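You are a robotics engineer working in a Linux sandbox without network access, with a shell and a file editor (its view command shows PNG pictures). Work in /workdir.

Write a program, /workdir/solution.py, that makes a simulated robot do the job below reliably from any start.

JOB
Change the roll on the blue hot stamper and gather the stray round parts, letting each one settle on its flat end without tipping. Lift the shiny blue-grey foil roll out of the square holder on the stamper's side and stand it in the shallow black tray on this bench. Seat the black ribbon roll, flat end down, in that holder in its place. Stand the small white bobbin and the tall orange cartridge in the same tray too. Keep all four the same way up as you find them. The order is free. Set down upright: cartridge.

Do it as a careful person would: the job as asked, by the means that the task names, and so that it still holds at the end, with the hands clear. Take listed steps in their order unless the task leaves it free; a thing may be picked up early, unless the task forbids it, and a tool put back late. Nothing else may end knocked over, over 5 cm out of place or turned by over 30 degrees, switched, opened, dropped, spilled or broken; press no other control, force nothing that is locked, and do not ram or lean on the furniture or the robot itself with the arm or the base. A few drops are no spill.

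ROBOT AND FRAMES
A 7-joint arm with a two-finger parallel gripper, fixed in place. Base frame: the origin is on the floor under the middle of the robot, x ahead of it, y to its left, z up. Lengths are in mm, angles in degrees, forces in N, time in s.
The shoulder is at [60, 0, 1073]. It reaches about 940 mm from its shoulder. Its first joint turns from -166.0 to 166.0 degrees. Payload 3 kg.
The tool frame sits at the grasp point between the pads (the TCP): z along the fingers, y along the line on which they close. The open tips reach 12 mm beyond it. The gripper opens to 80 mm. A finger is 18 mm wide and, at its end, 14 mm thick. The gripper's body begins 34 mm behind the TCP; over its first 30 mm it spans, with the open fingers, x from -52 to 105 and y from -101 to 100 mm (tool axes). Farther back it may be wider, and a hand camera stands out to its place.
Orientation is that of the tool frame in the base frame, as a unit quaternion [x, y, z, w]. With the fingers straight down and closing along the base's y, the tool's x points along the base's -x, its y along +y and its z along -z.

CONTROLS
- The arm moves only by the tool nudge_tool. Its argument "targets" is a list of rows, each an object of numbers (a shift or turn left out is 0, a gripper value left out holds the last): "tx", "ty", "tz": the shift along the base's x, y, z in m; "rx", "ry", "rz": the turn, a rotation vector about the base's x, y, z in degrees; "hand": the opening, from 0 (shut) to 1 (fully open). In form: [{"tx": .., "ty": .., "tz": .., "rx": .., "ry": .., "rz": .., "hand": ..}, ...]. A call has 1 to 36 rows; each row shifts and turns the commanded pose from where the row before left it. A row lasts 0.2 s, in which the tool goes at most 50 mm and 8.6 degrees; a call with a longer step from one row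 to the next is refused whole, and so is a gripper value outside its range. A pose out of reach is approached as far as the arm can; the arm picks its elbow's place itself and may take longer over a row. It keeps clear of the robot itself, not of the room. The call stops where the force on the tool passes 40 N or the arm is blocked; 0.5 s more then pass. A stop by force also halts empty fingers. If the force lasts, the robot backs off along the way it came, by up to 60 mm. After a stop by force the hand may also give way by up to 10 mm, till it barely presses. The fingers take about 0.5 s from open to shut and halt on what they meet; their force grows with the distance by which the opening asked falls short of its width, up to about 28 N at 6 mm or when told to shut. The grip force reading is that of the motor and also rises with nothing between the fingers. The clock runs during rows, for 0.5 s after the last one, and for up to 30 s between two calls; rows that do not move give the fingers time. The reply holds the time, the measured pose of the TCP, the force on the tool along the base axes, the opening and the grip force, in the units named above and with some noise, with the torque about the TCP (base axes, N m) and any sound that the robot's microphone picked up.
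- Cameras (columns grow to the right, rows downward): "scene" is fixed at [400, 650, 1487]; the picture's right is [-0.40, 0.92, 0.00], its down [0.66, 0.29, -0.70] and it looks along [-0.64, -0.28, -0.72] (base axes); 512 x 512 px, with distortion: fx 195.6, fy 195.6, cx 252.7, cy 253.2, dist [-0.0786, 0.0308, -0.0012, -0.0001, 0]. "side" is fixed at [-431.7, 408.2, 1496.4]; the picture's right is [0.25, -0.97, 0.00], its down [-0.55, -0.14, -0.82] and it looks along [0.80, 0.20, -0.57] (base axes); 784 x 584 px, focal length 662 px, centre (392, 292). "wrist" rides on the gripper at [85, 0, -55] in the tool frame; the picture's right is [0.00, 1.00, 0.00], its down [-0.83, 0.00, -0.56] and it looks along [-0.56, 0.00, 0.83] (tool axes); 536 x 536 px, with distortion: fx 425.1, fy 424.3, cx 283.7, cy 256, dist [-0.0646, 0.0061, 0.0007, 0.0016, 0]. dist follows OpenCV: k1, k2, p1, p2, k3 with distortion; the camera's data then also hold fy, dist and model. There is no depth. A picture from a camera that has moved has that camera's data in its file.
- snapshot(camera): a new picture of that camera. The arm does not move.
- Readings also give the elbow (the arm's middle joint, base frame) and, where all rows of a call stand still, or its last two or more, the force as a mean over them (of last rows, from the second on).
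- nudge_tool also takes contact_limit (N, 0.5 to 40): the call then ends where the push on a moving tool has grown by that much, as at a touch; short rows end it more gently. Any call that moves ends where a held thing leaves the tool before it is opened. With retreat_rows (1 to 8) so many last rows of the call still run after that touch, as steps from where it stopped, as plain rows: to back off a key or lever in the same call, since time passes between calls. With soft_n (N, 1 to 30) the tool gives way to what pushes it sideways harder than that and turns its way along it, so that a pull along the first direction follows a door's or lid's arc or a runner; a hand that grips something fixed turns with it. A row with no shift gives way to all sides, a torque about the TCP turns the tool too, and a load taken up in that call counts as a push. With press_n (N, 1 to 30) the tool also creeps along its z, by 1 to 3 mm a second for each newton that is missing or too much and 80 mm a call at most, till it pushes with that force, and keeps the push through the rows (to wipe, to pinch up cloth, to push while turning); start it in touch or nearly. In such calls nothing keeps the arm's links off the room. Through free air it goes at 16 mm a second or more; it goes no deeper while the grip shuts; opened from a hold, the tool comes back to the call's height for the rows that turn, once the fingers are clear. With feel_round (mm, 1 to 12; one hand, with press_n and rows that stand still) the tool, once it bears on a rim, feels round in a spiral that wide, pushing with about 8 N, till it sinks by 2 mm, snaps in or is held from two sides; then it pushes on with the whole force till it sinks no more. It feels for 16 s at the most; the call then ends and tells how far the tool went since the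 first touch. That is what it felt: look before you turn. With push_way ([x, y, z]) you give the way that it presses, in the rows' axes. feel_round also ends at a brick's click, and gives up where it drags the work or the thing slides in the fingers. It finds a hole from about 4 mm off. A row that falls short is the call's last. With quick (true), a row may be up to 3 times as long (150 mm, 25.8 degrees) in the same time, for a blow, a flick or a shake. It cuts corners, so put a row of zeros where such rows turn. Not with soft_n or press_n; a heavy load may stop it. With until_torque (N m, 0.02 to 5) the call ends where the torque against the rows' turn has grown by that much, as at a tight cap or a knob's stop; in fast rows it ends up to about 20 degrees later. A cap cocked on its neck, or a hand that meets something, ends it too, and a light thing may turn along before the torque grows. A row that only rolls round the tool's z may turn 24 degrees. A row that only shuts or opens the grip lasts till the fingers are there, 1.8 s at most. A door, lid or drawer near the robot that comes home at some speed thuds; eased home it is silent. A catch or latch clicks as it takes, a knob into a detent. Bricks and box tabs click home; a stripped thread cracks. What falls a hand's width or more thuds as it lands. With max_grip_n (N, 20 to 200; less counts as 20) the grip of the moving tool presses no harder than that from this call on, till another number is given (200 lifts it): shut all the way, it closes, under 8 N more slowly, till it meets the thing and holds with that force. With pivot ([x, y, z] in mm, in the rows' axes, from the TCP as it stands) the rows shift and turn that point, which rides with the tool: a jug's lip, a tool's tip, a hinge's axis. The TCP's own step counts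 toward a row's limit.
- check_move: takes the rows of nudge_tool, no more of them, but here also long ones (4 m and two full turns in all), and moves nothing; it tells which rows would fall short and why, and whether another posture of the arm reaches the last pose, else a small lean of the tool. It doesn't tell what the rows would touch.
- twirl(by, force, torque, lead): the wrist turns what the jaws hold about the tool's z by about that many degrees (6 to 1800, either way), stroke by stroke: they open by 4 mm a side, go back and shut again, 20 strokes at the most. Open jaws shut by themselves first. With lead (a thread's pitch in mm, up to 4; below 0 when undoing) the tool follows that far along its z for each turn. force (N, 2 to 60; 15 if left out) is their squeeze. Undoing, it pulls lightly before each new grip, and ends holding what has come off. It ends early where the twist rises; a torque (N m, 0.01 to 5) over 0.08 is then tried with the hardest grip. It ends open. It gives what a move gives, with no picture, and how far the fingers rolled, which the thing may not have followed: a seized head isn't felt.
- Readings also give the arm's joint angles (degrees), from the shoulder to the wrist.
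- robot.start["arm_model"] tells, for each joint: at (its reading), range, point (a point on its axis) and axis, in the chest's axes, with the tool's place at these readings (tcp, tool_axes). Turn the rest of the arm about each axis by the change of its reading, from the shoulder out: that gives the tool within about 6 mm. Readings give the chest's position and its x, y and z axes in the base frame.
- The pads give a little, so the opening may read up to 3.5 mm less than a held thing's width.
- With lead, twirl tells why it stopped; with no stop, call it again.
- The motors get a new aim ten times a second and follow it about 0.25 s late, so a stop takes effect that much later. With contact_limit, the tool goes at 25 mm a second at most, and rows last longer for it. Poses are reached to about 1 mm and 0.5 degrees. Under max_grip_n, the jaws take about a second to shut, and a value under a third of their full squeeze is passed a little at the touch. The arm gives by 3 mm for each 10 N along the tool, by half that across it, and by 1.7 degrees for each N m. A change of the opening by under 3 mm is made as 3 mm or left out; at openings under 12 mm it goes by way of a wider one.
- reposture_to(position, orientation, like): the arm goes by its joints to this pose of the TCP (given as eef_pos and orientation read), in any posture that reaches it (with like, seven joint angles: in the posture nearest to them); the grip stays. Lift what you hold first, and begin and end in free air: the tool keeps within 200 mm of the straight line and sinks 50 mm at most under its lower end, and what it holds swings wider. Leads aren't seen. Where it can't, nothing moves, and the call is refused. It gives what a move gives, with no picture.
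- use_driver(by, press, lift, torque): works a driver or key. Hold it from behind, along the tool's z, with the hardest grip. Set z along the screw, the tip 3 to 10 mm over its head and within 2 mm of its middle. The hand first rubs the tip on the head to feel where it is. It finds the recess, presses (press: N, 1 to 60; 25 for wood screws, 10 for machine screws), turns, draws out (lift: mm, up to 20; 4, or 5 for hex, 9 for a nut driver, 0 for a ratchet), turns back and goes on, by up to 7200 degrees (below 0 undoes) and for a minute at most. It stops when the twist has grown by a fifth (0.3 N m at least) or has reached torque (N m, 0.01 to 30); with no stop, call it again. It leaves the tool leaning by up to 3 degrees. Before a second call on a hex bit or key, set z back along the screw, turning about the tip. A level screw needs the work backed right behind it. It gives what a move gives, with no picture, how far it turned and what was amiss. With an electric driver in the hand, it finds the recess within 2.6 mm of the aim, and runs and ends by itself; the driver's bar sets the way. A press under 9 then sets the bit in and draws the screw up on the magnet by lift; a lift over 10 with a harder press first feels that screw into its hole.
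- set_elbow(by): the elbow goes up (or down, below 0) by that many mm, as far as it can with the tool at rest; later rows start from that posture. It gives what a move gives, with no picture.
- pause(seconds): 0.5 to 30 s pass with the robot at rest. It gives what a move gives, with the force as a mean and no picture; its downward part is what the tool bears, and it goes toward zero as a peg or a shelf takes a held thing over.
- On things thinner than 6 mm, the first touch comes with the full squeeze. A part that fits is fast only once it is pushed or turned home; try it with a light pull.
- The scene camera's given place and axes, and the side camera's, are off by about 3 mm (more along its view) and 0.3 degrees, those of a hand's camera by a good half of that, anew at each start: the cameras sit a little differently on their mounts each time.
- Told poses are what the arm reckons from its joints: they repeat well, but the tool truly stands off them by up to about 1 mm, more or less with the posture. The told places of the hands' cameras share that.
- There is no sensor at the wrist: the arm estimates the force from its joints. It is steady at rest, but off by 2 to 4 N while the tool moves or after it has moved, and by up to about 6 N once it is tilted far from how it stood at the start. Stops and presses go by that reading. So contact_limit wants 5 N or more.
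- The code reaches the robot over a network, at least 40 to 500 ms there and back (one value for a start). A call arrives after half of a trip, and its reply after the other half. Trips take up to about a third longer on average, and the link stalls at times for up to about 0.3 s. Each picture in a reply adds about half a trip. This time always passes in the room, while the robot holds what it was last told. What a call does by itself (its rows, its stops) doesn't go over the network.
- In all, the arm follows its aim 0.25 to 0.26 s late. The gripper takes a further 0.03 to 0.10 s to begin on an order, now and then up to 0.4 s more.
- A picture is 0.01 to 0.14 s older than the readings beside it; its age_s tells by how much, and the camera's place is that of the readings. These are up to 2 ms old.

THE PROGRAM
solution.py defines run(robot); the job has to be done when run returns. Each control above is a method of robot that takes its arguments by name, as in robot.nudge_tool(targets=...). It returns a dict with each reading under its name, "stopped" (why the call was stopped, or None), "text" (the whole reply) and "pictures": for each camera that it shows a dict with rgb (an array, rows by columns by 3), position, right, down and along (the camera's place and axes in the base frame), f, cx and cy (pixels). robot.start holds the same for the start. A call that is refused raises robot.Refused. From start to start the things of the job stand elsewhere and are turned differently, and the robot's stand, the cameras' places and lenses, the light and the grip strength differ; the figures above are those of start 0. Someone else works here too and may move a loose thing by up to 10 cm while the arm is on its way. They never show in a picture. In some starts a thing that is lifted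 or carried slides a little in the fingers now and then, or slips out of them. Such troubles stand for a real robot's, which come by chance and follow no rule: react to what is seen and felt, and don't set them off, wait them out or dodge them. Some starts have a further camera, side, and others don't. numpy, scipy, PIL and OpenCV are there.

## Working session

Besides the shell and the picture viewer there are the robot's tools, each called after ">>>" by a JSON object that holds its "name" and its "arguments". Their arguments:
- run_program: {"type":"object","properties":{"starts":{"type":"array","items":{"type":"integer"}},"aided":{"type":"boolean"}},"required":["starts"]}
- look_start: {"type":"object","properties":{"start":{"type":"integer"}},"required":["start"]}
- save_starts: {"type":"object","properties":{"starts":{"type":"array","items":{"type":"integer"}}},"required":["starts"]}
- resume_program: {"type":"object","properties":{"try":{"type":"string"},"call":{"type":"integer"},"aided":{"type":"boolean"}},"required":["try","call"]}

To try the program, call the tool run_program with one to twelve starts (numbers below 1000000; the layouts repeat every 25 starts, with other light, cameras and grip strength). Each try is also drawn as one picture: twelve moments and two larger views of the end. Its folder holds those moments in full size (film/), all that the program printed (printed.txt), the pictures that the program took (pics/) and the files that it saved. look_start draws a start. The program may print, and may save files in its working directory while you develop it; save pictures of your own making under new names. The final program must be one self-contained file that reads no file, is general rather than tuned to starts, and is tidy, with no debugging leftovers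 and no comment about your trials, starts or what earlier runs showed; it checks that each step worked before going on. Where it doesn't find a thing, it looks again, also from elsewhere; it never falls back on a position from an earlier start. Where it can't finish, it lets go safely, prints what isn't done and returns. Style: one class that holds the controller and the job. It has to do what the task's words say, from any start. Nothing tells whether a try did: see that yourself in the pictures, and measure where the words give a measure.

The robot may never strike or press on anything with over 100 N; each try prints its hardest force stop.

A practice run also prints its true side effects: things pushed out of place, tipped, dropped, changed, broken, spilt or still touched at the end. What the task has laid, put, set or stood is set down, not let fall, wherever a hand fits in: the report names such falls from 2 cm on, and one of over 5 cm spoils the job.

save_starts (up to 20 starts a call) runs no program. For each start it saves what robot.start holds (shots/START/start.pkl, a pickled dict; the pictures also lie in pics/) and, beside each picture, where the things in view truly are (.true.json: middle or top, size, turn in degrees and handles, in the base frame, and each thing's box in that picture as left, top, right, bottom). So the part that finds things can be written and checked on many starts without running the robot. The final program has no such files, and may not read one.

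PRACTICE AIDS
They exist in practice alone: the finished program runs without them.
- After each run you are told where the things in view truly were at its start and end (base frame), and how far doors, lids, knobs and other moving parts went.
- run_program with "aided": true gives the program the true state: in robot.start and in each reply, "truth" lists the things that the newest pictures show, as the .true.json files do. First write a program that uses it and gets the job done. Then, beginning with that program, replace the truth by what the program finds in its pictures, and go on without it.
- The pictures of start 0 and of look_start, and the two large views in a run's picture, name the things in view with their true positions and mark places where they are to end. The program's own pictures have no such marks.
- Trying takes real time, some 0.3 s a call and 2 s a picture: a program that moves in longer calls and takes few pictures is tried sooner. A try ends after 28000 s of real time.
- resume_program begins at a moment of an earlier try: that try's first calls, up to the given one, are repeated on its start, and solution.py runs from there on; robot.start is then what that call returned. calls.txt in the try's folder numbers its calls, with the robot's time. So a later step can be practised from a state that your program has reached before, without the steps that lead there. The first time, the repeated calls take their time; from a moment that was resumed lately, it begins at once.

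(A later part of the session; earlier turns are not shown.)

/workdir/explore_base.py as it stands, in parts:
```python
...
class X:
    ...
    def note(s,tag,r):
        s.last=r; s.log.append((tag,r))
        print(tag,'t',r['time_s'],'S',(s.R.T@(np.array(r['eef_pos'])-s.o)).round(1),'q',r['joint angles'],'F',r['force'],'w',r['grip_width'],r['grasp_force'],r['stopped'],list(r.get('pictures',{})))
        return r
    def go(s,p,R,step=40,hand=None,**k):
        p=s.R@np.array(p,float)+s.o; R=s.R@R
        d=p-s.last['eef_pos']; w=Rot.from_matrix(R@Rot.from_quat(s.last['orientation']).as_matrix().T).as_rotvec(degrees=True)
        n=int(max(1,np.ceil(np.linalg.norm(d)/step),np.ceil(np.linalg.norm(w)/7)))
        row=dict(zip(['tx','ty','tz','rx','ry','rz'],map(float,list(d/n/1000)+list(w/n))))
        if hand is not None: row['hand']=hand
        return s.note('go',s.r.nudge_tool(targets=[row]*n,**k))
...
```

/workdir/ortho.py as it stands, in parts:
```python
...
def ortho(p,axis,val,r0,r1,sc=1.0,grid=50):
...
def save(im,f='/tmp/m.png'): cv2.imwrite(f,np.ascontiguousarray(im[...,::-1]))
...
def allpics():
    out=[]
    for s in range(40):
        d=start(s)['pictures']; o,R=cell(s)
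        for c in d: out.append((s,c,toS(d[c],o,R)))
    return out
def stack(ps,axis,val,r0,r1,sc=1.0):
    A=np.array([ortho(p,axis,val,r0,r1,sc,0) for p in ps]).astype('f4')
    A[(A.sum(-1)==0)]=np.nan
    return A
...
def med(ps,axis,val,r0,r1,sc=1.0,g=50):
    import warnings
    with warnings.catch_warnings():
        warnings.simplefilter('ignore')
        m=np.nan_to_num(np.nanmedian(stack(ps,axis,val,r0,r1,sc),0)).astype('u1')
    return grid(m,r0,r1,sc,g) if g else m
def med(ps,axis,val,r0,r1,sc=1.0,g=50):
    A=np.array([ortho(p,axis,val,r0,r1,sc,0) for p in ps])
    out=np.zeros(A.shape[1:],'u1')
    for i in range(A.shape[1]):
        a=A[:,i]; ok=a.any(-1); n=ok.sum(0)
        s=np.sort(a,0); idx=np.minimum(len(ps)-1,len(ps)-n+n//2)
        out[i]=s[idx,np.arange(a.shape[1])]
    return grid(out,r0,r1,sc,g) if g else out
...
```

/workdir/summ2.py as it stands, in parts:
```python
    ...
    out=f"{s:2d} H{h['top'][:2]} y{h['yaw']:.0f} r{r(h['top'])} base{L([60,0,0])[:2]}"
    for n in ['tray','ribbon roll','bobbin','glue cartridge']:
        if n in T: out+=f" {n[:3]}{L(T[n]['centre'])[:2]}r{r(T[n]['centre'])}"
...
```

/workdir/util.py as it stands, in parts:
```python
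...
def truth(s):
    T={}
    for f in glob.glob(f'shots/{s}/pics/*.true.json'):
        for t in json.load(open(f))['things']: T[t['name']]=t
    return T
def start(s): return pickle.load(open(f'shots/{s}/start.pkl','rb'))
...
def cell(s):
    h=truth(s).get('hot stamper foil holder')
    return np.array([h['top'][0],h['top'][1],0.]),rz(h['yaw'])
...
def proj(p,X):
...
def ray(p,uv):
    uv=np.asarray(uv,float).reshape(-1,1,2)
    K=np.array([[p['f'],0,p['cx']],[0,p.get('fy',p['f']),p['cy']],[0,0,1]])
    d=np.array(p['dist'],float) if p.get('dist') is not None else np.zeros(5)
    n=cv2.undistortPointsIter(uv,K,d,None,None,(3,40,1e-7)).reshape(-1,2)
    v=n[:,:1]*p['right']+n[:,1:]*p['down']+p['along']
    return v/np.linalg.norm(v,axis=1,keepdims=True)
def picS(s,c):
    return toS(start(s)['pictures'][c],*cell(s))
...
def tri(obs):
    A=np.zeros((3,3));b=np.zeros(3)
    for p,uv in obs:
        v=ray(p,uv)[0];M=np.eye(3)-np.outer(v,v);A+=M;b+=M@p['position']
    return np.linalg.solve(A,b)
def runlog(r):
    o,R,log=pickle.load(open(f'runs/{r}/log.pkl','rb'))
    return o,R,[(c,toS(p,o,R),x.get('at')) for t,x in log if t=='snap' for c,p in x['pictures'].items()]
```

View /tmp/m.png

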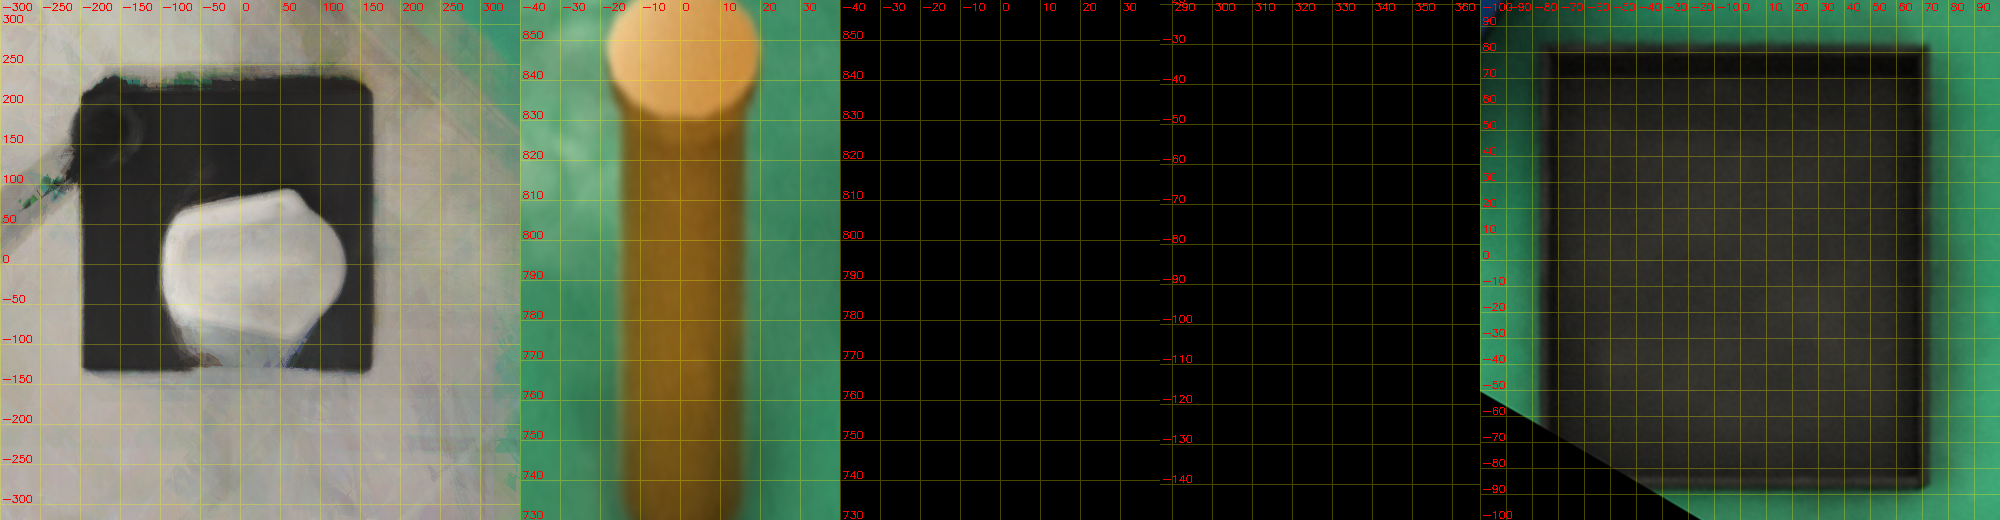

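```bash
cd /workdir; python3 - <<'E'
from ortho import *
I=np.array([start(s)['pictures']['wrist']['rgb'] for s in range(40)])
k=2.2
def crop(im): return cv2.resize(np.hstack([im[360:536,0:150],im[360:536,430:536]]),None,fx=k,fy=k,interpolation=cv2.INTER_CUBIC)
save(np.vstack([np.hstack([crop(I[s]) for s in r]) for r in ((0,1,2),(3,7,11))]))
E
```

```text
(no output)
```

View /tmp/m.png

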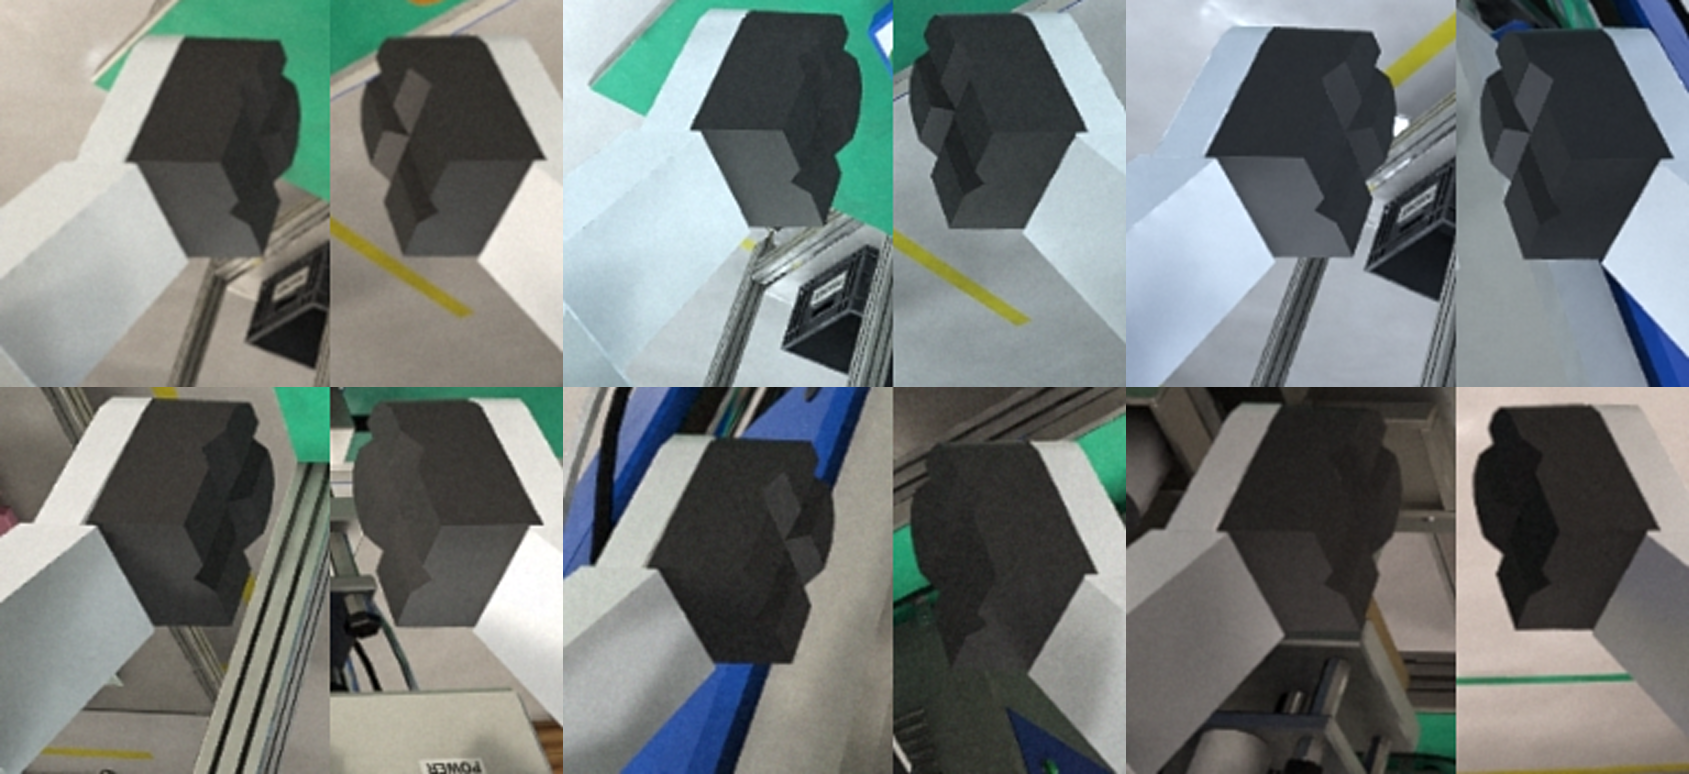

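```bash
mkdir -p /workdir/src; cd /workdir; cat > src/a_head.py <<'E'
"""Change the hot stamper's roll and stand the stray round parts in the tray.

Lengths are in mm and angles in degrees. The work is done in the cell frame: its origin is on
the floor under the middle of the roll holder, x runs along the bench toward the second
machine, y toward the back of the bench, z up. Where the cell stands is found in the pictures.

A tool pose is (x, y, z, azimuth, lean). The fingers always close along a level line; azimuth
is the direction of the hand's camera side, and lean tips the hand's back toward that side.
"""
from collections import namedtuple

import cv2
import numpy as np
from scipy import ndimage, optimize
from scipy.spatial.transform import Rotation

UP = np.array([0.0, 0.0, 1.0])

# The furniture. Boxes are (x0, x1, y0, y1, z0, z1).
BENCH_Z = 743.0
BENCH = (-265, 935, -325, 275, 660, BENCH_Z)
HOLDER = (-35, 35, -35, 35, 945, 975.5)
HOLDER_FLOOR = 963.0
MACHINE_PLACES = ((0, 0), (610, 70))
MACHINE = (
    (-255, 5, -275, 205, 743, 792),      # base, up to the foot of the button panel
    (-255, 5, -262, 205, 743, 816),
    (-255, 5, -245, 205, 743, 828),
    (-235, -15, -175, 95, 824, 845),     # table and guides
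    (-190, -60, -115, 15, 824, 885),     # nest
    (-250, 0, -60, 35, 824, 905),        # clamps
    (-208, -42, 0, 190, 824, 1115),      # rods and column
    (-208, -42, -115, 45, 1005, 1115),   # hot head
    (-203, -47, -154, 190, 1115, 1294),  # housing
    (-185, -68, -177, -154, 1160, 1205),  # dials
    (-147, -103, -87, -43, 1292, 1435),  # stroke screw
    (-48, -8, 56, 115, 880, 1140),       # hose
)
SURROUNDINGS = (
    (-450, 1050, 255, 400, 743, 1600),   # notices behind the bench
    (-450, -255, -250, 400, 743, 1600),  # post and notice on its left
    (900, 1050, -340, 400, 743, 1600),   # posts on its right
    (-450, 1050, -330, 400, 1540, 1600),  # lamp
)
TRAY_HALF = np.array([75.0, 85.0])
TRAY_TOP, TRAY_FLOOR, TRAY_WALL = 765.0, 747.0, 4.0

# grip: the width at which the pads meet it; depth: how far under its top they take it.
Part = namedtuple("Part", "radius height grip depth")
PARTS = {
    "foil roll": Part(28.0, 40.0, 56.0, 8.5),
    "ribbon roll": Part(27.0, 40.0, 54.0, 8.5),
    "bobbin": Part(19.5, 32.0, 39.0, 6.0),
    "cartridge": Part(18.5, 106.0, 31.0, 19.0),
}

# The arm: modified Denavit-Hartenberg rows (a, d, alpha, sign, offset), and spheres
# (x, y, z, radius) that wrap each link. Link 7 is the tool.
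JOINTS = ((0, 0, 0, 1, 0), (0, 0, -90, 1, 0), (0, 316, 90, 1, 0), (82.5, 0, 90, -1, 0),
          (-82.5, 384, -90, 1, 0), (0, 0, 90, -1, 180), (88, 0, 90, 1, 45))
FLANGE_TO_TOOL = (135.0, 207.0)
LINK_SPHERES = {
    2: [(0, 0, -80, 62), (40, 30, -20, 62), (82, 20, 0, 60), (82, 60, 0, 58)],
    3: [(0, 0, 20, 60), (0, 0, 60, 58), (-40, 30, 20, 60), (-82, 80, 0, 62)],
    4: [(0, 0, -240, 60), (0, 10, -200, 60), (0, 45, -165, 52), (0, 70, -130, 44),
        (0, 85, -90, 42), (0, 88, -50, 44), (0, 80, 0, 55), (0, 45, 0, 55)],
    5: [(0, 0, 0, 56), (45, 5, 5, 54), (88, 40, 0, 49), (88, 5, 0, 52), (88, -25, 0, 49)],
    6: [(0, 0, 78, 48), (30, 30, 82, 35), (48, 48, 82, 35)],
}
HAND_SPHERES = (
    [(x, y, -45, 14) for x in (-11, 11) for y in (-91, -68, -45, -22, 0, 22, 45, 68, 91)]
    + [(0, y, -76, 32) for y in (-74, -37, 0, 37, 74)] + [(0, 88, -108, 21)]
    + [(-40, y, z, 14) for y in (-7, 7) for z in (-45, -70)]
    + [(91, 0, -63, 23), (62, 0, -79, 12)])
FINGER_SPHERES = [(x, 7, z, 7.5) for x in (-3, 3) for z in (5.5, -4)] + [(0, 14, -21, 13)]
LINK_MARGIN, HAND_MARGIN, FINGER_MARGIN, LOAD_MARGIN = 14.0, 6.0, 2.5, 7.0
# The robot's own body in the base frame: upright capsules (x, y, z0, z1, radius) and its plate.
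BODY_CAPSULES = ((60, 0, 740, 1073, 100), (-160, 165, 740, 1600, 45))
BODY_PLATE = (-200, 170, -135, 235, 600, 745)

FULL_OPEN = 80.0
STAND_OFF = 80.0
FIRST_LIFT = 20.0
HOVER = 30.0
FIELD_ORIGIN, FIELD_END, FIELD_STEP = np.array([-450, -560, 620]), (1050, 330, 1580), 6.0


class Setback(Exception):
    """A step did not work out."""


def turn_z(angle):
    """Rotation matrix about the upright axis."""
    return Rotation.from_euler("z", angle, degrees=True).as_matrix()


def wrap(angle, period=360.0):
    """The equivalent angle nearest to zero."""
    return (angle + period / 2) % period - period / 2


def tool_axes(pose):
    """Rotation matrices of tool poses."""
    azimuth, lean = np.radians(pose[..., 3]), np.radians(pose[..., 4])
    ca, sa, cl, sl = np.cos(azimuth), np.sin(azimuth), np.cos(lean), np.sin(lean)
    rows = [[ca * cl, sa, -ca * sl], [sa * cl, -ca, -sa * sl], [-sl, 0 * sl, -cl]]
    return np.stack([np.stack(row, -1) for row in rows], -2)


def shifted(pose, offset):
    """Tool poses moved by an offset without turning."""
    offset = np.asarray(offset, float)
    return pose + np.concatenate([offset, np.zeros(offset.shape[:-1] + (2,))], -1)


def backed_off(pose, distance):
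    """Tool poses drawn back along their fingers."""
    return shifted(pose, -distance * tool_axes(pose)[..., 2])


def box_distance(points, box):
    """Signed distance of points from a box."""
    box = np.asarray(box, np.float32)
    gap = np.maximum(box[::2] - points, points - box[1::2])
    return np.sqrt((np.maximum(gap, 0) ** 2).sum(-1)) + np.minimum(gap.max(-1), 0)


class RollChanger:
    """The controller and the job."""

    def __init__(self, robot):
        self.robot = robot
        self.reading = robot.start
        model = robot.start["arm_model"]
        self.limits = np.array(model["range"], float).T
        self.shoulder = np.add(robot.start["chest position"], model["point"][0])
        self.random = np.random.default_rng(0)
        self.field = self.distance_field()
        self.cell_origin, self.cell_axes = np.zeros(3), np.eye(3)
        self.camera_shift, self.camera_turn = np.zeros(3), np.eye(3)
        self.holder = np.zeros(2)
        self.tray = None     # x, y, heading
        self.parts = {}      # name: (middle, axis)
        self.held = None
E
cat > src/b_plan.py <<'E'

    # ------------------------------------------------------------------ arm model

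    def to_cell(self, points):
        return (np.asarray(points, float) - self.cell_origin) @ self.cell_axes

    def joints(self):
        return np.array(self.reading["joint angles"], float)

    def tool_rotation(self):
        return self.cell_axes.T @ Rotation.from_quat(self.reading["orientation"]).as_matrix()

    def pose(self):
        """The measured tool pose."""
        axes = self.tool_rotation()
        azimuth = np.arctan2(axes[0, 1], -axes[1, 1])
        lean = np.arctan2(-axes[2, 0], -axes[2, 2])
        return np.r_[self.to_cell(self.reading["eef_pos"]), np.degrees([azimuth, lean])]

    def link_frames(self, joints):
        """Frames of the seven links and the tool, for a batch of postures."""
        frame = np.eye(4)
        frame[:3, :3], frame[:3, 3] = self.cell_axes.T, self.to_cell(self.shoulder)
        frames = np.empty((len(joints), 8, 4, 4))
        for i, (a, d, alpha, sign, offset) in enumerate(JOINTS):
            angle = np.radians(sign * joints[:, i] + offset)
            c, s = np.cos(angle), np.sin(angle)
            ca, sa = np.cos(np.radians(alpha)), np.sin(np.radians(alpha))
            step = np.zeros((len(joints), 4, 4))
            step[:, 0, 0], step[:, 1, 0], step[:, 2, 0] = c, s * ca, s * sa
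            step[:, 0, 1], step[:, 1, 1], step[:, 2, 1] = -s, c * ca, c * sa
            step[:, :, 2], step[:, :, 3] = (0, -sa, ca, 0), (a, -sa * d, ca * d, 1)
            frames[:, i] = frame = frame @ step
        tool = np.eye(4)
        tool[:3, :3], tool[2, 3] = turn_z(FLANGE_TO_TOOL[0]), FLANGE_TO_TOOL[1]
        frames[:, 7] = frame @ tool
        return frames

    @staticmethod
    def jacobian(frames):
        axes = frames[:, :7, :3, 2] * np.array([row[3] for row in JOINTS])[:, None]
        arms = (frames[:, 7:, :3, 3] - frames[:, :7, :3, 3]) / 1000
        return np.concatenate([np.cross(axes, arms), axes], -1).swapaxes(1, 2)

    def follow(self, joints, path):
        """Postures and frames that the arm, moving its joints least, takes along paths."""
        frames = self.link_frames(joints)
        goals = tool_axes(path)
        all_joints, all_frames = [], []
        for t in range(path.shape[1]):
            turn = np.cross(frames[:, 7, :3, :3], goals[:, t], axis=1).sum(-1) / 2
            error = np.concatenate([(path[:, t, :3] - frames[:, 7, :3, 3]) / 1000, turn], -1)
            jac = self.jacobian(frames)
            gram = jac @ jac.swapaxes(1, 2) + 2e-5 * np.eye(6)
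            step = np.degrees(jac.swapaxes(1, 2) @ np.linalg.solve(gram, error[..., None]))[..., 0]
            joints = joints + step / np.maximum(1, np.abs(step).max(1, keepdims=True) / 20)
            frames = self.link_frames(joints)
            all_joints.append(joints)
            all_frames.append(frames)
        return np.stack(all_joints, 1), np.stack(all_frames, 1)

    # ------------------------------------------------------------------ clearance

    @staticmethod
    def furniture():
        machines = [np.add(box, (x, x, y, y, 0, 0)) for x, y in MACHINE_PLACES for box in MACHINE]
        return [BENCH, HOLDER, *machines]

    def distance_field(self):
        """Signed distance from the furniture on a grid."""
        grid = np.ix_(*[np.arange(a, b, FIELD_STEP, dtype=np.float32)
                        for a, b in zip(FIELD_ORIGIN, FIELD_END)])
        field = np.float32(np.inf)
        for box in np.array([*self.furniture(), *SURROUNDINGS], np.float32):
            gaps = [np.maximum(box[2 * i] - g, g - box[2 * i + 1]) for i, g in enumerate(grid)]
            outside = np.sqrt(sum(np.maximum(gap, 0) ** 2 for gap in gaps))
            inside = np.minimum(np.maximum(np.maximum(gaps[0], gaps[1]), gaps[2]), 0)
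            field = np.minimum(field, outside + inside)
        return field

    def room_distance(self, points, ignore=None):
        """Distance of points from the furniture, the tray's walls and the parts."""
        shape, points = points.shape[:-1], points.reshape(-1, 3)
        cells = ((points - FIELD_ORIGIN) / FIELD_STEP).T
        distance = ndimage.map_coordinates(self.field, cells, order=1, mode="nearest")
        if self.tray is not None:
            near = np.flatnonzero(points[:, 2] < TRAY_TOP + 120)
            flat = np.abs((points[near, :2] - self.tray[:2]) @ turn_z(self.tray[2])[:2, :2])
            gap = flat - (TRAY_HALF - TRAY_WALL / 2)
            rim = np.hypot(*np.maximum(gap, 0).T) - np.minimum(gap.max(-1), 0) - TRAY_WALL / 2
            wall = np.hypot(np.maximum(rim, 0), np.maximum(points[near, 2] - TRAY_TOP, 0))
            distance[near] = np.minimum(distance[near], wall)
        for name, (middle, axis) in self.parts.items():
            if name != ignore:
                near = np.flatnonzero(points[:, 2] < middle[2] + 170)
                offset = points[near] - middle
                along = offset @ axis
                across = np.sqrt(np.maximum((offset ** 2).sum(-1) - along ** 2, 0))
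                gap = np.stack([across - PARTS[name].radius, abs(along) - PARTS[name].height / 2])
                part = np.hypot(*np.maximum(gap, 0)) + np.minimum(gap.max(0), 0)
                distance[near] = np.minimum(distance[near], part)
        return distance.reshape(shape)

    def body_distance(self, points):
        """Distance of points from the robot's own column, mast and plate."""
        points = points @ self.cell_axes.T.astype(np.float32) + self.cell_origin.astype(np.float32)
        distance = box_distance(points, BODY_PLATE)
        for x, y, low, high, radius in BODY_CAPSULES:
            rise = points[..., 2] - np.clip(points[..., 2], low, high)
            gap = np.sqrt((points[..., 0] - x) ** 2 + (points[..., 1] - y) ** 2 + rise ** 2)
            distance = np.minimum(distance, gap - radius)
        return distance

    @staticmethod
    def load_spheres(name, middle, axis, grasps):
        """Spheres in the tool frame that wrap a part taken at these grasps."""
        part = PARTS[name]
        side = np.cross(axis, (1, 0, 0) if abs(axis[0]) < 0.7 else (0, 1, 0))
        side /= np.linalg.norm(side)
        angles = np.arange(8)[:, None] * np.pi / 4
        ring = (np.cos(angles) * side + np.sin(angles) * np.cross(axis, side)) * (part.radius - 7)
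        levels = np.linspace(-1, 1, 2 + int(part.height // 50)) * (part.height / 2 - 7)
        points = np.concatenate([middle + ring + level * axis for level in levels])
        local = (points - grasps[:, None, :3]) @ tool_axes(grasps)
        return np.concatenate([local, np.full(local.shape[:2] + (1,), 9.0)], -1)

    def slack(self, frames, opening, load, loaded, ignore):
        """Room left beyond its margin for each sphere of the arm, the hand and the load."""
        def placed(link, centres):
            frame = frames[:, :, link].astype(np.float32)
            centres = np.asarray(centres, np.float32)
            return centres @ frame[..., :3, :3].swapaxes(-1, -2) + frame[..., None, :3, 3]

        points, reach = [], []
        for link, spheres in [*LINK_SPHERES.items(), (7, HAND_SPHERES)]:
            spheres = np.array(spheres, float)
            points.append(placed(link, spheres[:, :3]))
            reach.append(spheres[:, 3] + (HAND_MARGIN if link == 7 else LINK_MARGIN))
        finger = np.array(FINGER_SPHERES, float)
        centres = finger[:, :3] + np.multiply.outer(opening / 2, (0, 1, 0))[:, None]
        for side in (1, -1):
            points.append(placed(7, centres * (1, side, 1)))
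            reach.append(finger[:, 3] + FINGER_MARGIN)
        if load is not None:
            points.append(placed(7, load[:, None, :, :3]))
            reach.append(load[0, :, 3] + LOAD_MARGIN)
        points, reach = np.concatenate(points, 2), np.concatenate(reach).astype(np.float32)
        distance = self.room_distance(points, ignore)
        wrist = sum(len(LINK_SPHERES[link]) for link in (2, 3, 4)) - 2
        distance[..., wrist:] = np.minimum(distance[..., wrist:],
                                           self.body_distance(points[:, :, wrist:]))
        slack = distance - reach
        if load is not None:
            slack[:, ~loaded, -load.shape[1]:] = 200
        return slack

    # ------------------------------------------------------------------ planning

    def rate(self, joints, ways, steps, openings, load=None, unloaded=0, ignore=None, leaving=True):
        """Cost and last posture of ways through waypoints; infinite where one is not safe.

        openings has one entry a stretch; the load is left out on the last unloaded stretches.
        A way that is leaving a tight place may begin inside the margins if it gains room.
        """
        stretch = np.r_[0, np.repeat(np.arange(len(steps)), steps)]
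        share = np.r_[0, np.concatenate([np.arange(1, n + 1) / n for n in steps])][:, None]
        path = ways[:, stretch] * (1 - share) + ways[:, stretch + 1] * share
        postures, frames = self.follow(joints, path)
        slack = self.slack(frames, np.asarray(openings, float)[stretch], load,
                           stretch < len(steps) - unloaded, ignore)
        moves = np.abs(np.diff(path, axis=1, prepend=path[:, :1]))
        moves = np.linalg.norm(moves[..., :3], axis=-1) + 2 * moves[..., 3:].sum(-1)
        travel = np.cumsum(moves, 1)
        free = np.minimum(postures - self.limits[0], self.limits[1] - postures) - 4
        free[..., 3] = np.minimum(free[..., 3], postures[..., 3] - 36)
        if leaving:
            slack += np.maximum(0, 1 - slack[:, :1] - 0.1 * travel[..., None]) * (slack[:, :1] < 1)
            free += np.maximum(0, 1 - free[:, :1] - 0.01 * travel[..., None])
        crowding = np.exp(-np.clip(slack, 0, 100) / 8).sum(-1)
        strain = np.exp(-np.clip(free, 0, 100) / 7).sum(-1)
        turns = np.abs(np.diff(postures, axis=1, prepend=postures[:, :1]))
        whip = (turns.max(-1) / (moves + 2)).max(1)
        cost = (crowding.max(1) + (crowding * moves).sum(1) / 300 + 4 * strain.max(1)
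                + travel[:, -1] / 400 + turns.sum((1, 2)) / 250 + 6 * np.maximum(whip - 0.7, 0))
        missed = np.linalg.norm(frames[:, :, 7, :3, 3] - path[..., :3], axis=-1) - 0.2 * moves
        safe = (slack.min((1, 2)) >= 0) & (free.min((1, 2)) >= 0) & (missed.max(1) < 2) & (whip < 2)
        return np.where(safe, cost, np.inf), postures[:, -1]

    def rate_ends(self, ends, opening, ignore=None):
        """Cost of short ways, each gone through in a plain elbow-up posture."""
        shoulder = self.to_cell(self.shoulder)
        first = ends[:, 0]
        wrist = backed_off(first, FLANGE_TO_TOOL[1])
        heading = np.degrees(np.arctan2(*self.cell_axes[1::-1, 0]))
        bearing = np.degrees(np.arctan2(wrist[:, 1] - shoulder[1], wrist[:, 0] - shoulder[0]))
        joints = np.tile([0.0, -10, 0, 115, 0, 75, 0], (len(ends), 1))
        joints[:, 0] = wrap(bearing + heading)
        joints[:, 6] = bearing + 180 - first[:, 3]
        home = self.link_frames(joints)[:, 7, :3, 3]
        start = np.c_[home, first[:, 3], np.zeros(len(ends))]
        share = np.minimum(np.arange(1, 13) / 9, 1)[:, None]
        joints = self.follow(joints, start[:, None] * (1 - share) + first[:, None] * share)[0][:, -1]
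        roll_middle = self.limits[:, 6].mean()
        joints[:, 6] = roll_middle + wrap(joints[:, 6] - roll_middle)
        stretches = ends.shape[1] - 1
        return self.rate(joints, ends, [4] * stretches, [opening] * stretches,
                         ignore=ignore, leaving=False)[0]

    def favourites(self, costs, count):
        """Indices drawn at random with a liking for low costs."""
        weights = np.exp(-(costs - costs.min()) / self.random.choice((1.0, 2.0, 4.0)))
        return self.random.choice(len(costs), count, p=weights / weights.sum())

    def join(self, joints, starts, ends, loaded):
        """Ways from the starts to the ends over two waypoints drawn toward the open space."""
        count = len(ends)
        ends = ends.copy()
        turn = wrap(ends[:, 0, 3] - starts[:, 3])
        shoulder = self.to_cell(self.shoulder)
        bearings = [np.degrees(np.arctan2(p[:, 1] - shoulder[1], p[:, 0] - shoulder[0]))
                    for p in (starts, ends[:, 0])]
        roll = joints[:, 6] + wrap(bearings[1] - bearings[0]) - turn
        roll += self.random.normal(0, 25, count) - self.limits[:, 6].mean()
        turn += 360 * np.round(roll / 360)
        ends[..., 3] += (starts[:, 3] + turn - ends[:, 0, 3])[:, None]
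        ways = [starts]
        boldness = self.random.random((count, 1))
        for near, far in ((starts, ends[:, 0]), (ends[:, 0], starts)):
            share = self.random.uniform(0, 0.5, (count, 5))
            share[:, 1:3] = share[:, :1]
            via = near + (far - near) * share
            hub = self.random.normal((185, -220, 930), (60, 110, 90), (count, 3))
            via[:, :3] += (hub - via[:, :3]) * boldness * self.random.random((count, 3))
            via[:, 2] += self.random.uniform(0, 60, count)
            if not loaded:
                via[:, 4] *= 1 - (boldness * self.random.random((count, 1)))[:, 0]
            ways.append(via)
        return np.concatenate([np.stack(ways, 1), ends], 1)

    def search(self, joints, starts, ends, openings, load=None, unloaded=0, ignore=None):
        """Try one way for each start and end. Returns the costs, ways and last postures."""
        ways = self.join(joints, starts, ends, load is not None)
        steps = [9, 12, 9] + [4] * (ends.shape[1] - 1)
        costs, last = self.rate(joints, ways, steps, openings, load, unloaded, ignore)
        if load is not None:
            costs += (ways[:, 1:3, 2] - np.maximum(starts, ends[:, 0])[:, None, 2]).max(1) / 40
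        return costs, ways, last

    def is_clear(self, way, openings, load=None, unloaded=0, ignore=None):
        """Whether a way from the present posture is safe, checked in fine steps."""
        moves = np.abs(np.diff(way, axis=0))
        steps = np.ceil(np.linalg.norm(moves[:, :3], axis=1) / 5 + moves[:, 3:].sum(1) / 2 + 0.1)
        cost, _ = self.rate(self.joints()[None], way[None], steps.astype(int), openings,
                            load, unloaded, ignore)
        return bool(np.isfinite(cost[0]))

    def plan(self, ends, end_costs, openings, load=None, unloaded=0, ignore=None, count=200):
        """The best safe way from here into one of the ends, and the index of that end."""
        if not np.isfinite(end_costs).any():
            raise Setback("no room for the hand")
        joints, starts = np.tile(self.joints(), (count, 1)), np.tile(self.pose(), (count, 1))
        for _ in range(6):
            picks = self.favourites(end_costs, count)
            costs, ways, _ = self.search(joints, starts, ends[picks], openings,
                                         load, unloaded, ignore)
            costs += end_costs[picks]
            for i in np.argsort(costs)[:5]:
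                if np.isfinite(costs[i]) and self.is_clear(ways[i], openings, load, unloaded, ignore):
                    return ways[i], picks[i]
        raise Setback("no clear way")

    # ------------------------------------------------------------------ grasps and places

    def in_tray(self, name, margin=0.0):
        middle = self.parts[name][0]
        local = (middle[:2] - self.tray[:2]) @ turn_z(self.tray[2])[:2, :2]
        return bool((np.abs(local) < TRAY_HALF - PARTS[name].radius - margin).all()
                    and middle[2] < TRAY_TOP + PARTS[name].height / 2)

    def spots(self, name):
        """Points where the part's foot may be set down, and what each costs."""
        if name == "ribbon roll":
            return np.array([[*self.holder, HOLDER_FLOOR]]), np.zeros(1)
        grid = np.array([(x, y) for x in (-1, 0, 1) for y in (-1, 0, 1)], float)
        local = grid * (TRAY_HALF - TRAY_WALL - PARTS[name].radius - 13)
        points = self.tray[:2] + local @ turn_z(self.tray[2])[:2, :2].T
        gaps = np.full(len(points), 100.0)
        for other, (middle, axis) in self.parts.items():
            if other != name and self.in_tray(other, -30):
                size = PARTS[other].radius if axis[2] > 0.9 else np.hypot(
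                    PARTS[other].radius, PARTS[other].height / 2)
                gaps = np.minimum(gaps, np.linalg.norm(points - middle[:2], axis=1)
                                  - size - PARTS[name].radius)
        waiting = sum(other not in (name, "ribbon roll") and not self.in_tray(other)
                      for other in self.parts)
        costs = 2.0 * waiting * (grid == 0).sum(1) + 4 * np.exp(-gaps / 20)
        free = gaps > 12
        return np.c_[points, np.full(len(points), TRAY_FLOOR)][free], costs[free]

    def place_ends(self, name, lean, drop):
        """Ways down onto the part's place and back out, for a tool that is drop over its foot."""
        feet, spot_costs = self.spots(name)
        azimuths = np.arange(0, 360, 10 if len(feet) == 1 else 20)
        poses = np.array([[*(foot + drop * UP), a, lean] for foot in feet for a in azimuths])
        if not len(poses):
            raise Setback("no room in the tray")
        away = shifted(backed_off(poses, 0.8 * STAND_OFF), 0.2 * STAND_OFF * UP)
        ends = np.stack([shifted(poses, HOVER * UP), poses, away], 1)
        costs = self.rate_ends(ends, self.release_opening(name), ignore=name)
        return ends, costs + np.repeat(spot_costs, len(azimuths))

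    @staticmethod
    def release_opening(name):
        return 2 * PARTS[name].radius + 12

    @staticmethod
    def approach_opening(name):
        return min(2 * PARTS[name].radius + 24, FULL_OPEN)

    def grasps(self, name):
        """Poses that take the part, with the lean at which each holds it upright."""
        part = PARTS[name]
        middle, axis = self.parts[name]
        point = middle + (part.height / 2 - part.depth) * axis
        poses = np.array([[*point, azimuth, lean] for lean in np.arange(-60, 31, 10)
                          for azimuth in np.arange(0, 360, 10)])
        return poses, poses[:, 4], np.full(len(poses), part.height - part.depth)

    def plan_fetch(self, name, count=200):
        """A way to a grasp of the part from which it can also be carried to its place."""
        grasps, leans, drops = self.grasps(name)
        opening = self.approach_opening(name)
        ends = np.stack([backed_off(grasps, STAND_OFF), grasps, shifted(grasps, FIRST_LIFT * UP)], 1)
        costs = self.rate_ends(ends, opening) + (leans / 30) ** 2
        places = {}
        for lean in np.unique(leans[np.isfinite(costs)]):
            places[lean] = self.place_ends(name, lean, drops[leans == lean][0])
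            costs[leans == lean] += places[lean][1].min()
        if not np.isfinite(costs).any():
            raise Setback("no room for the hand")
        joints, starts = np.tile(self.joints(), (count, 1)), np.tile(self.pose(), (count, 1))
        carry_openings = [PARTS[name].grip] * 3 + [self.release_opening(name)] * 2
        for _ in range(6):
            picks = self.favourites(costs, count)
            way_costs, ways, last = self.search(joints, starts, ends[picks], [opening] * 5)
            way_costs += costs[picks]
            if not np.isfinite(way_costs).any():
                continue
            tries = self.favourites(way_costs, count)
            onward = np.empty((count, 3, 5))
            for lean in np.unique(leans[picks[tries]]):
                same = leans[picks[tries]] == lean
                place_ends, place_costs = places[lean]
                onward[same] = place_ends[self.favourites(place_costs, same.sum())]
            load = self.load_spheres(name, *self.parts[name], ways[tries, -2])
            total = way_costs[tries] + self.search(last[tries], ways[tries, -1], onward,
                                                   carry_openings, load, 2, name)[0]
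            for i in np.argsort(total)[:5]:
                if np.isfinite(total[i]) and self.is_clear(ways[tries[i]], [opening] * 5):
                    return ways[tries[i]], picks[tries[i]]
        raise Setback("no clear way")
E
cat > plantest.py <<'E'
import sys,time
from util import *
src=open('src/a_head.py').read()+open('src/b_plan.py').read()
exec(compile(src,'sol','exec'))
np.set_printoptions(suppress=True,precision=0,linewidth=170)
class Rb: pass
NM={'foil roll':'foil roll','ribbon roll':'ribbon roll','bobbin':'bobbin','cartridge':'glue cartridge'}
field=None
def mk(s):
    global field
    r=Rb(); r.start=start(s)
    if field is not None: RollChanger.distance_field=lambda s:field
    c=RollChanger(r); field=c.field; c.cell_origin,c.cell_axes=cell(s); T=truth(s)
    c.tray=np.r_[c.to_cell(T['tray']['centre'])[:2],T['tray']['yaw']-T['hot stamper foil holder']['yaw']]
    for n,m in NM.items(): c.parts[n]=(c.to_cell(T[m]['centre']),UP)
    return c
def go(c,way):
    path=np.concatenate([np.linspace(a,b,30)[1:] for a,b in zip(way,way[1:])])
    q,F=c.follow(c.joints()[None],path[None]); F=F[0,-1,7]
    c.reading=dict(c.reading,**{'joint angles':q[0,-1],'eef_pos':c.cell_axes@F[:3,3]+c.cell_origin,'orientation':Rotation.from_matrix(c.cell_axes@F[:3,:3]).as_quat()})
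if __name__=='__main__':
  for s in eval(sys.argv[1]):
    c=mk(s); t=time.time(); out=f'{s}:'
    todo=list(PARTS)
    for k in range(8):
        if not todo: break
        n=todo.pop(0)
        if n=='ribbon roll' and 'foil roll' in todo: todo.append(n); continue
        try:
            way,i=c.plan_fetch(n); go(c,way); g=way[-2]
            load=c.load_spheres(n,*c.parts[n],g[None])
            ends,costs=c.place_ends(n,g[4],PARTS[n].height-PARTS[n].depth)
            w2,j=c.plan(ends,costs,[PARTS[n].grip]*3+[c.release_opening(n)]*2,load,2,n); go(c,w2)
            c.parts[n]=(w2[-2,:3]+UP*(PARTS[n].depth-PARTS[n].height/2),UP)
            out+=f' {n[:3]} az{g[3]:.0f} l{g[4]:.0f}>{w2[-1,3]:.0f} c{costs[j]:.0f} q3={c.joints()[2]:.0f}|'
        except Setback as e: out+=f' {n[:3]} FAIL {e}|'; todo.append(n)
    print(out,'LEFT' if todo else '',f'{time.time()-t:.0f}s',flush=True)
E
export OMP_NUM_THREADS=1; (python3 plantest.py "range(0,13)" > /tmp/a.txt 2>&1 &  python3 plantest.py "range(13,25)" > /tmp/b.txt 2>&1; wait); cat /tmp/a.txt /tmp/b.txt
```

```text
0: foi az-10 l30>-0 c4 q3=47| rib az-80 l30>-10 c6 q3=26| bob az-80 l-10>-140 c5 q3=6| car FAIL no clear way| car FAIL no clear way| car FAIL no clear way| car FAIL no clear way| car FAIL no clear way| LEFT 20s
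1: foi az-10 l30>-40 c4 q3=24| rib az-30 l30>-10 c6 q3=23| bob az20 l-20>0 c5 q3=14| car az-30 l0>-40 c1 q3=14|  3s
2: foi az-10 l30>60 c4 q3=29| rib az-110 l30>-10 c6 q3=5| bob az-20 l10>0 c7 q3=7| car az-0 l-20>20 c1 q3=-5|  3s
3: foi FAIL no room for the hand| bob az0 l-20>-0 c6 q3=15| car az-210 l-60>180 c1 q3=31| foi FAIL no room for the hand| foi FAIL no room for the hand| LEFT 3s
4: foi FAIL no room for the hand| bob az-90 l0>-40 c6 q3=-17| car az0 l-10>0 c4 q3=-16| foi FAIL no room for the hand| foi FAIL no room for the hand| LEFT 2s
5: foi FAIL no room for the hand| bob az-60 l0>-40 c7 q3=17| car az-80 l-10>-60 c2 q3=11| foi FAIL no room for the hand| foi FAIL no room for the hand| LEFT 2s
6: foi FAIL no room for the hand| bob az-160 l-10>-160 c6 q3=31| car az-0 l-40>0 c1 q3=44| foi FAIL no room for the hand| foi FAIL no room for the hand| LEFT 2s
7: foi FAIL no room for the hand| bob az60 l10>100 c7 q3=-16| car az50 l0>40 c1 q3=-20| foi FAIL no room for the hand| foi FAIL no room for the hand| LEFT 2s
8: foi az-10 l30>60 c4 q3=-12| rib az-30 l30>-10 c7 q3=-5| bob az30 l0>20 c5 q3=-7| car az-0 l0>-0 c2 q3=-11|  4s
9: foi az-10 l30>40 c4 q3=-6| rib az50 l30>-10 c7 q3=-11| bob az20 l0>20 c5 q3=-26| car az0 l10>60 c2 q3=-19|  3s
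10: foi az-10 l30>60 c4 q3=30| rib az110 l30>-10 c6 q3=19| bob az40 l-30>100 c6 q3=0| car az40 l-10>-0 c1 q3=2|  3s
11: foi az-10 l30>20 c4 q3=8| rib FAIL no room for the hand| bob az80 l0>-20 c4 q3=-20| car az-20 l0>0 c2 q3=-17| rib FAIL no room for the hand| rib FAIL no room for the hand| rib FAIL no room for the hand| rib FAIL no room for the hand| LEFT 3s
12: foi az-10 l30>40 c4 q3=37| rib FAIL no room for the hand| bob az20 l-20>60 c5 q3=15| car az-180 l-50>180 c2 q3=5| rib FAIL no room for the hand| rib FAIL no room for the hand| rib FAIL no room for the hand| rib FAIL no room for the hand| LEFT 3s
13: foi FAIL no room for the hand| bob az10 l20>20 c6 q3=-22| car az20 l0>40 c1 q3=-26| foi FAIL no room for the hand| foi FAIL no room for the hand| LEFT 2s
14: foi FAIL no room for the hand| bob FAIL no room for the hand| car az-110 l0>-120 c0 q3=16| foi FAIL no room for the hand| bob FAIL no room for the hand| foi FAIL no room for the hand| LEFT 1s
15: foi az-10 l30>60 c4 q3=0| rib FAIL no room for the hand| bob az60 l0>20 c5 q3=-17| car FAIL no room for the hand| rib FAIL no room for the hand| car FAIL no room for the hand| rib FAIL no room for the hand| car FAIL no room for the hand| LEFT 2s
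16: foi FAIL no room for the hand| bob az180 l20>-160 c6 q3=-5| car az-170 l-20>-160 c1 q3=16| foi FAIL no room for the hand| foi FAIL no room for the hand| LEFT 2s
17: foi az-10 l30>40 c4 q3=26| rib az-70 l30>-10 c6 q3=27| bob az10 l-20>-0 c6 q3=13| car az-140 l10>-120 c2 q3=-2|  3s
18: foi az-10 l30>60 c3 q3=60| rib FAIL no room for the hand| bob az-20 l10>-80 c5 q3=6| car az-200 l-50>160 c5 q3=34| rib FAIL no room for the hand| rib FAIL no room for the hand| rib FAIL no room for the hand| rib FAIL no room for the hand| LEFT 3s
19: foi az-10 l30>-20 c4 q3=24| rib FAIL no room for the hand| bob az10 l-10>120 c5 q3=23| car az20 l-40>-160 c2 q3=-7| rib FAIL no room for the hand| rib FAIL no room for the hand| rib FAIL no room for the hand| rib FAIL no room for the hand| LEFT 3s
20: foi az-10 l30>-40 c4 q3=2| rib az-80 l30>-10 c7 q3=3| bob FAIL no room for the hand| car FAIL no clear way| bob FAIL no room for the hand| car FAIL no clear way| bob FAIL no room for the hand| car FAIL no clear way| LEFT 11s
21: foi az-10 l30>40 c4 q3=34| rib az140 l30>-10 c6 q3=25| bob az-80 l0>-20 c5 q3=22| car az0 l-10>-0 c1 q3=28|  3s
22: foi az-10 l30>40 c3 q3=55| rib FAIL no room for the hand| bob az-90 l-10>-120 c7 q3=30| car az-40 l20>0 c1 q3=68| rib FAIL no room for the hand| rib FAIL no room for the hand| rib FAIL no room for the hand| rib FAIL no room for the hand| LEFT 3s
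23: foi az-10 l30>40 c4 q3=28| rib FAIL no room for the hand| bob az10 l-20>60 c5 q3=13| car az30 l-20>20 c2 q3=8| rib FAIL no room for the hand| rib FAIL no room for the hand| rib FAIL no room for the hand| rib FAIL no room for the hand| LEFT 3s
24: foi az-10 l30>20 c4 q3=52| rib FAIL no room for the hand| bob az-40 l0>-20 c5 q3=17| car az10 l0>20 c1 q3=26| rib FAIL no room for the hand| rib FAIL no room for the hand| rib FAIL no room for the hand| rib FAIL no room for the hand| LEFT 3s
```

```bash
cd /workdir; python3 - <<'E'
from ortho import *
np.set_printoptions(suppress=True,precision=1)
o,R,L=runlog('004_start5')
W=[p for c,p,a in L if c=='wrist']
print('hose low end',tri([(W[3],(122,141)),(W[4],(96,154)),(W[2],(201,236))]))
print('hose kink',tri([(W[3],(193,484)),(W[2],(244,470))]))
print('plate back corner',tri([(W[3],(197,366)),(W[4],(184,429)),(W[2],(265,393))]))
print('bolster corner',tri([(W[3],(152,81)),(W[4],(127,83)),(W[2],(211,188))]))
print('screw tip',tri([(W[3],(327,121)),(W[4],(343,141)),(W[2],(329,194))]))
r0,r1=(-130,130),(900,1160)
a=[grid(ortho(W[i],0,-40,r0,r1,2,0),r0,r1,2,20) for i in (2,4)]
P=[p for s,c,p in allpics() if c=='side' and p['position'][0]>600]
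a.append(med(P,0,-40,r0,r1,2,20))
r0=(-130,130)
b=[grid(ortho(picS(s,'side'),1,y,r0,r1,2,0),r0,r1,2,20) for s,y in ((19,60),(28,-100),(12,60))]
save(np.vstack([np.hstack(a),np.hstack(b)]))
E
```

```text
hose low end [-50.8 111.5 863.6]
hose kink [ -15.8   37.3 1074.6]
plate back corner [ -75.6   50.6 1014.4]
bolster corner [-21.6  86.6 835.8]
screw tip [ -9.7 -28.  884.1]
```

View /tmp/m.png

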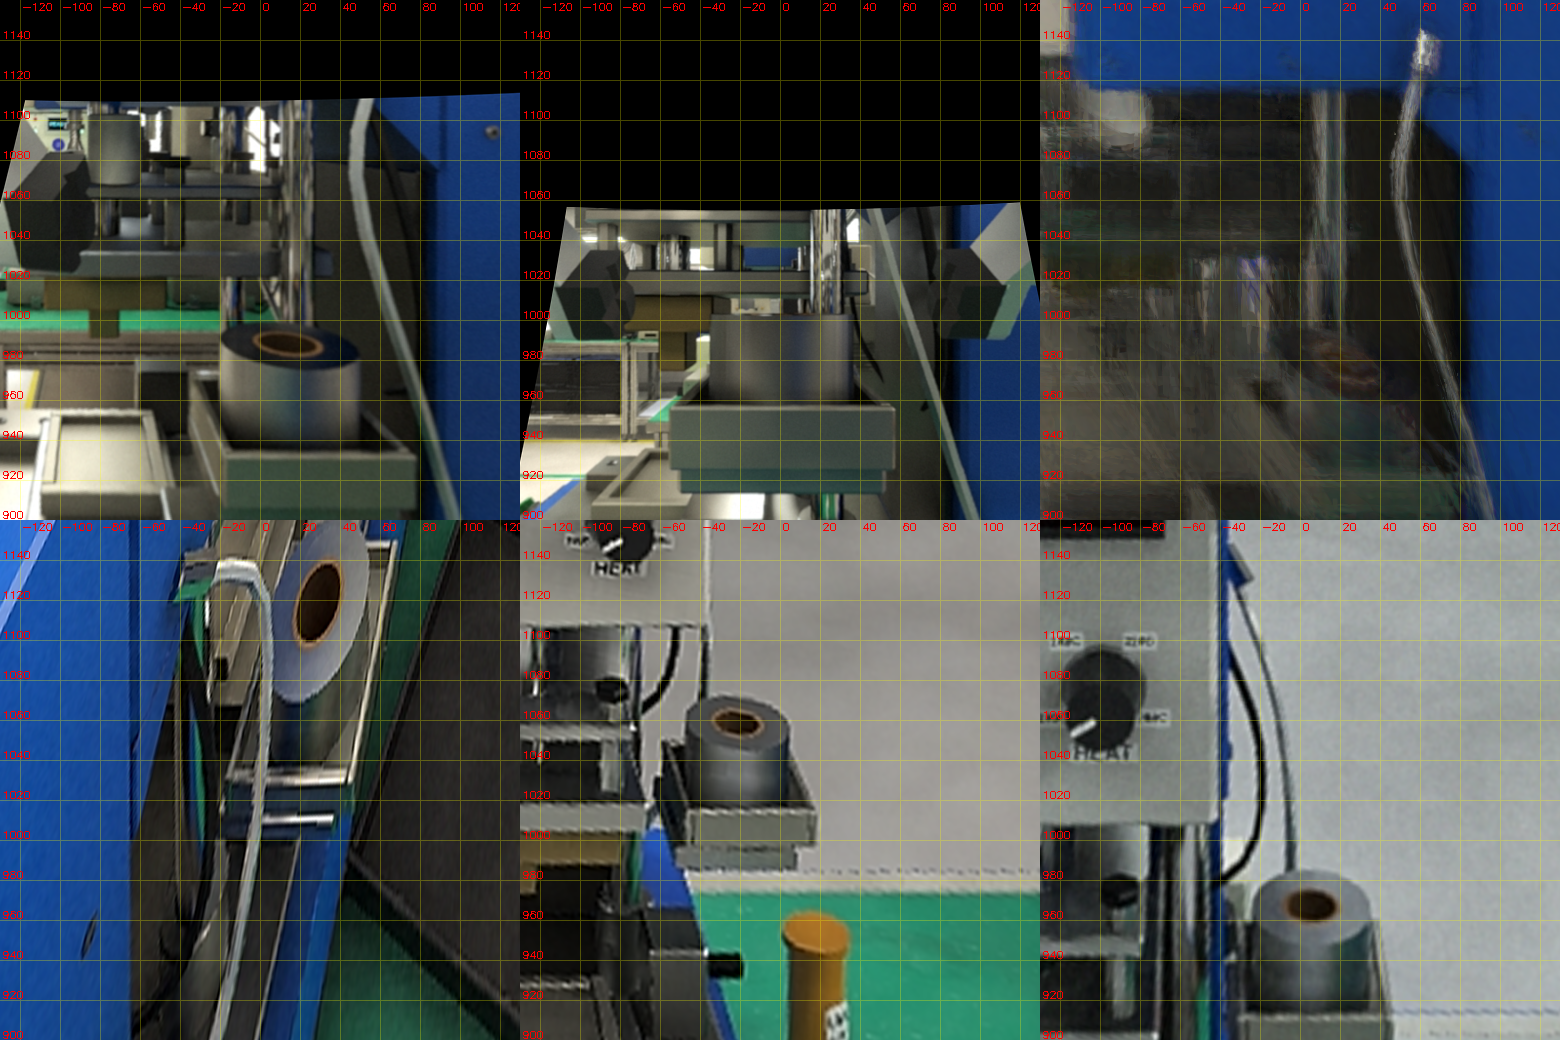

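```bash
cd /workdir; python3 - <<'E'
from ortho import *
np.set_printoptions(suppress=True,precision=0)
o,R,L=runlog('004_start5')
W=[p for c,p,a in L if c=='wrist']
cur=np.array([(226,209),(222,294),(231,364),(244,444),(254,504),(256,534)],float)
cur=np.concatenate([np.linspace(a,b,60) for a,b in zip(cur,cur[1:])])
for uv in [(122,141),(140,200),(160,270),(178,345),(190,410),(194,480),(188,530)]:
    X=W[3]['position']+ray(W[3],uv)*np.arange(120,400,.5)[:,None]
    u,_=proj(W[5],X); d=np.linalg.norm(u[:,None]-cur,axis=-1).min(1); print(uv,X[d.argmin()],d.min().round(1))
# rod
for z in (0,):
    print('rod',tri([(W[3],(242,400)),(W[4],(229,455))]))
    a=W[3]['position'];va=ray(W[3],(242,400))[0]; b=W[5]['position']; vb=ray(W[5],(323,400))[0]
    t=np.linalg.solve(np.c_[va[:2],-vb[:2]],(b-a)[:2]); print('rod xy',a+t[0]*va)
    a=W[3]['position'];va=ray(W[3],(254,375))[0]; vb=ray(W[5],(340,385))[0]
    print('plate corner',tri([(W[3],(254,366)),(W[5],(342,380)),(W[4],(252,428))]))
E
```

```text
(122, 141) [-40. 107. 871.] 2.6
(140, 200) [-21.  80. 931.] 0.5
(160, 270) [-10.  60. 980.] 0.4
(178, 345) [  -7.   47. 1018.] 0.4
(190, 410) [  -8.   39. 1046.] 0.4
(194, 480) [ -13.   36. 1073.] 0.3
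(188, 530) [ -18.   38. 1092.] 0.2
rod [-102.   28. 1030.]
rod xy [ -56.   22. 1036.]
plate corner [ -68.   16. 1015.]
```

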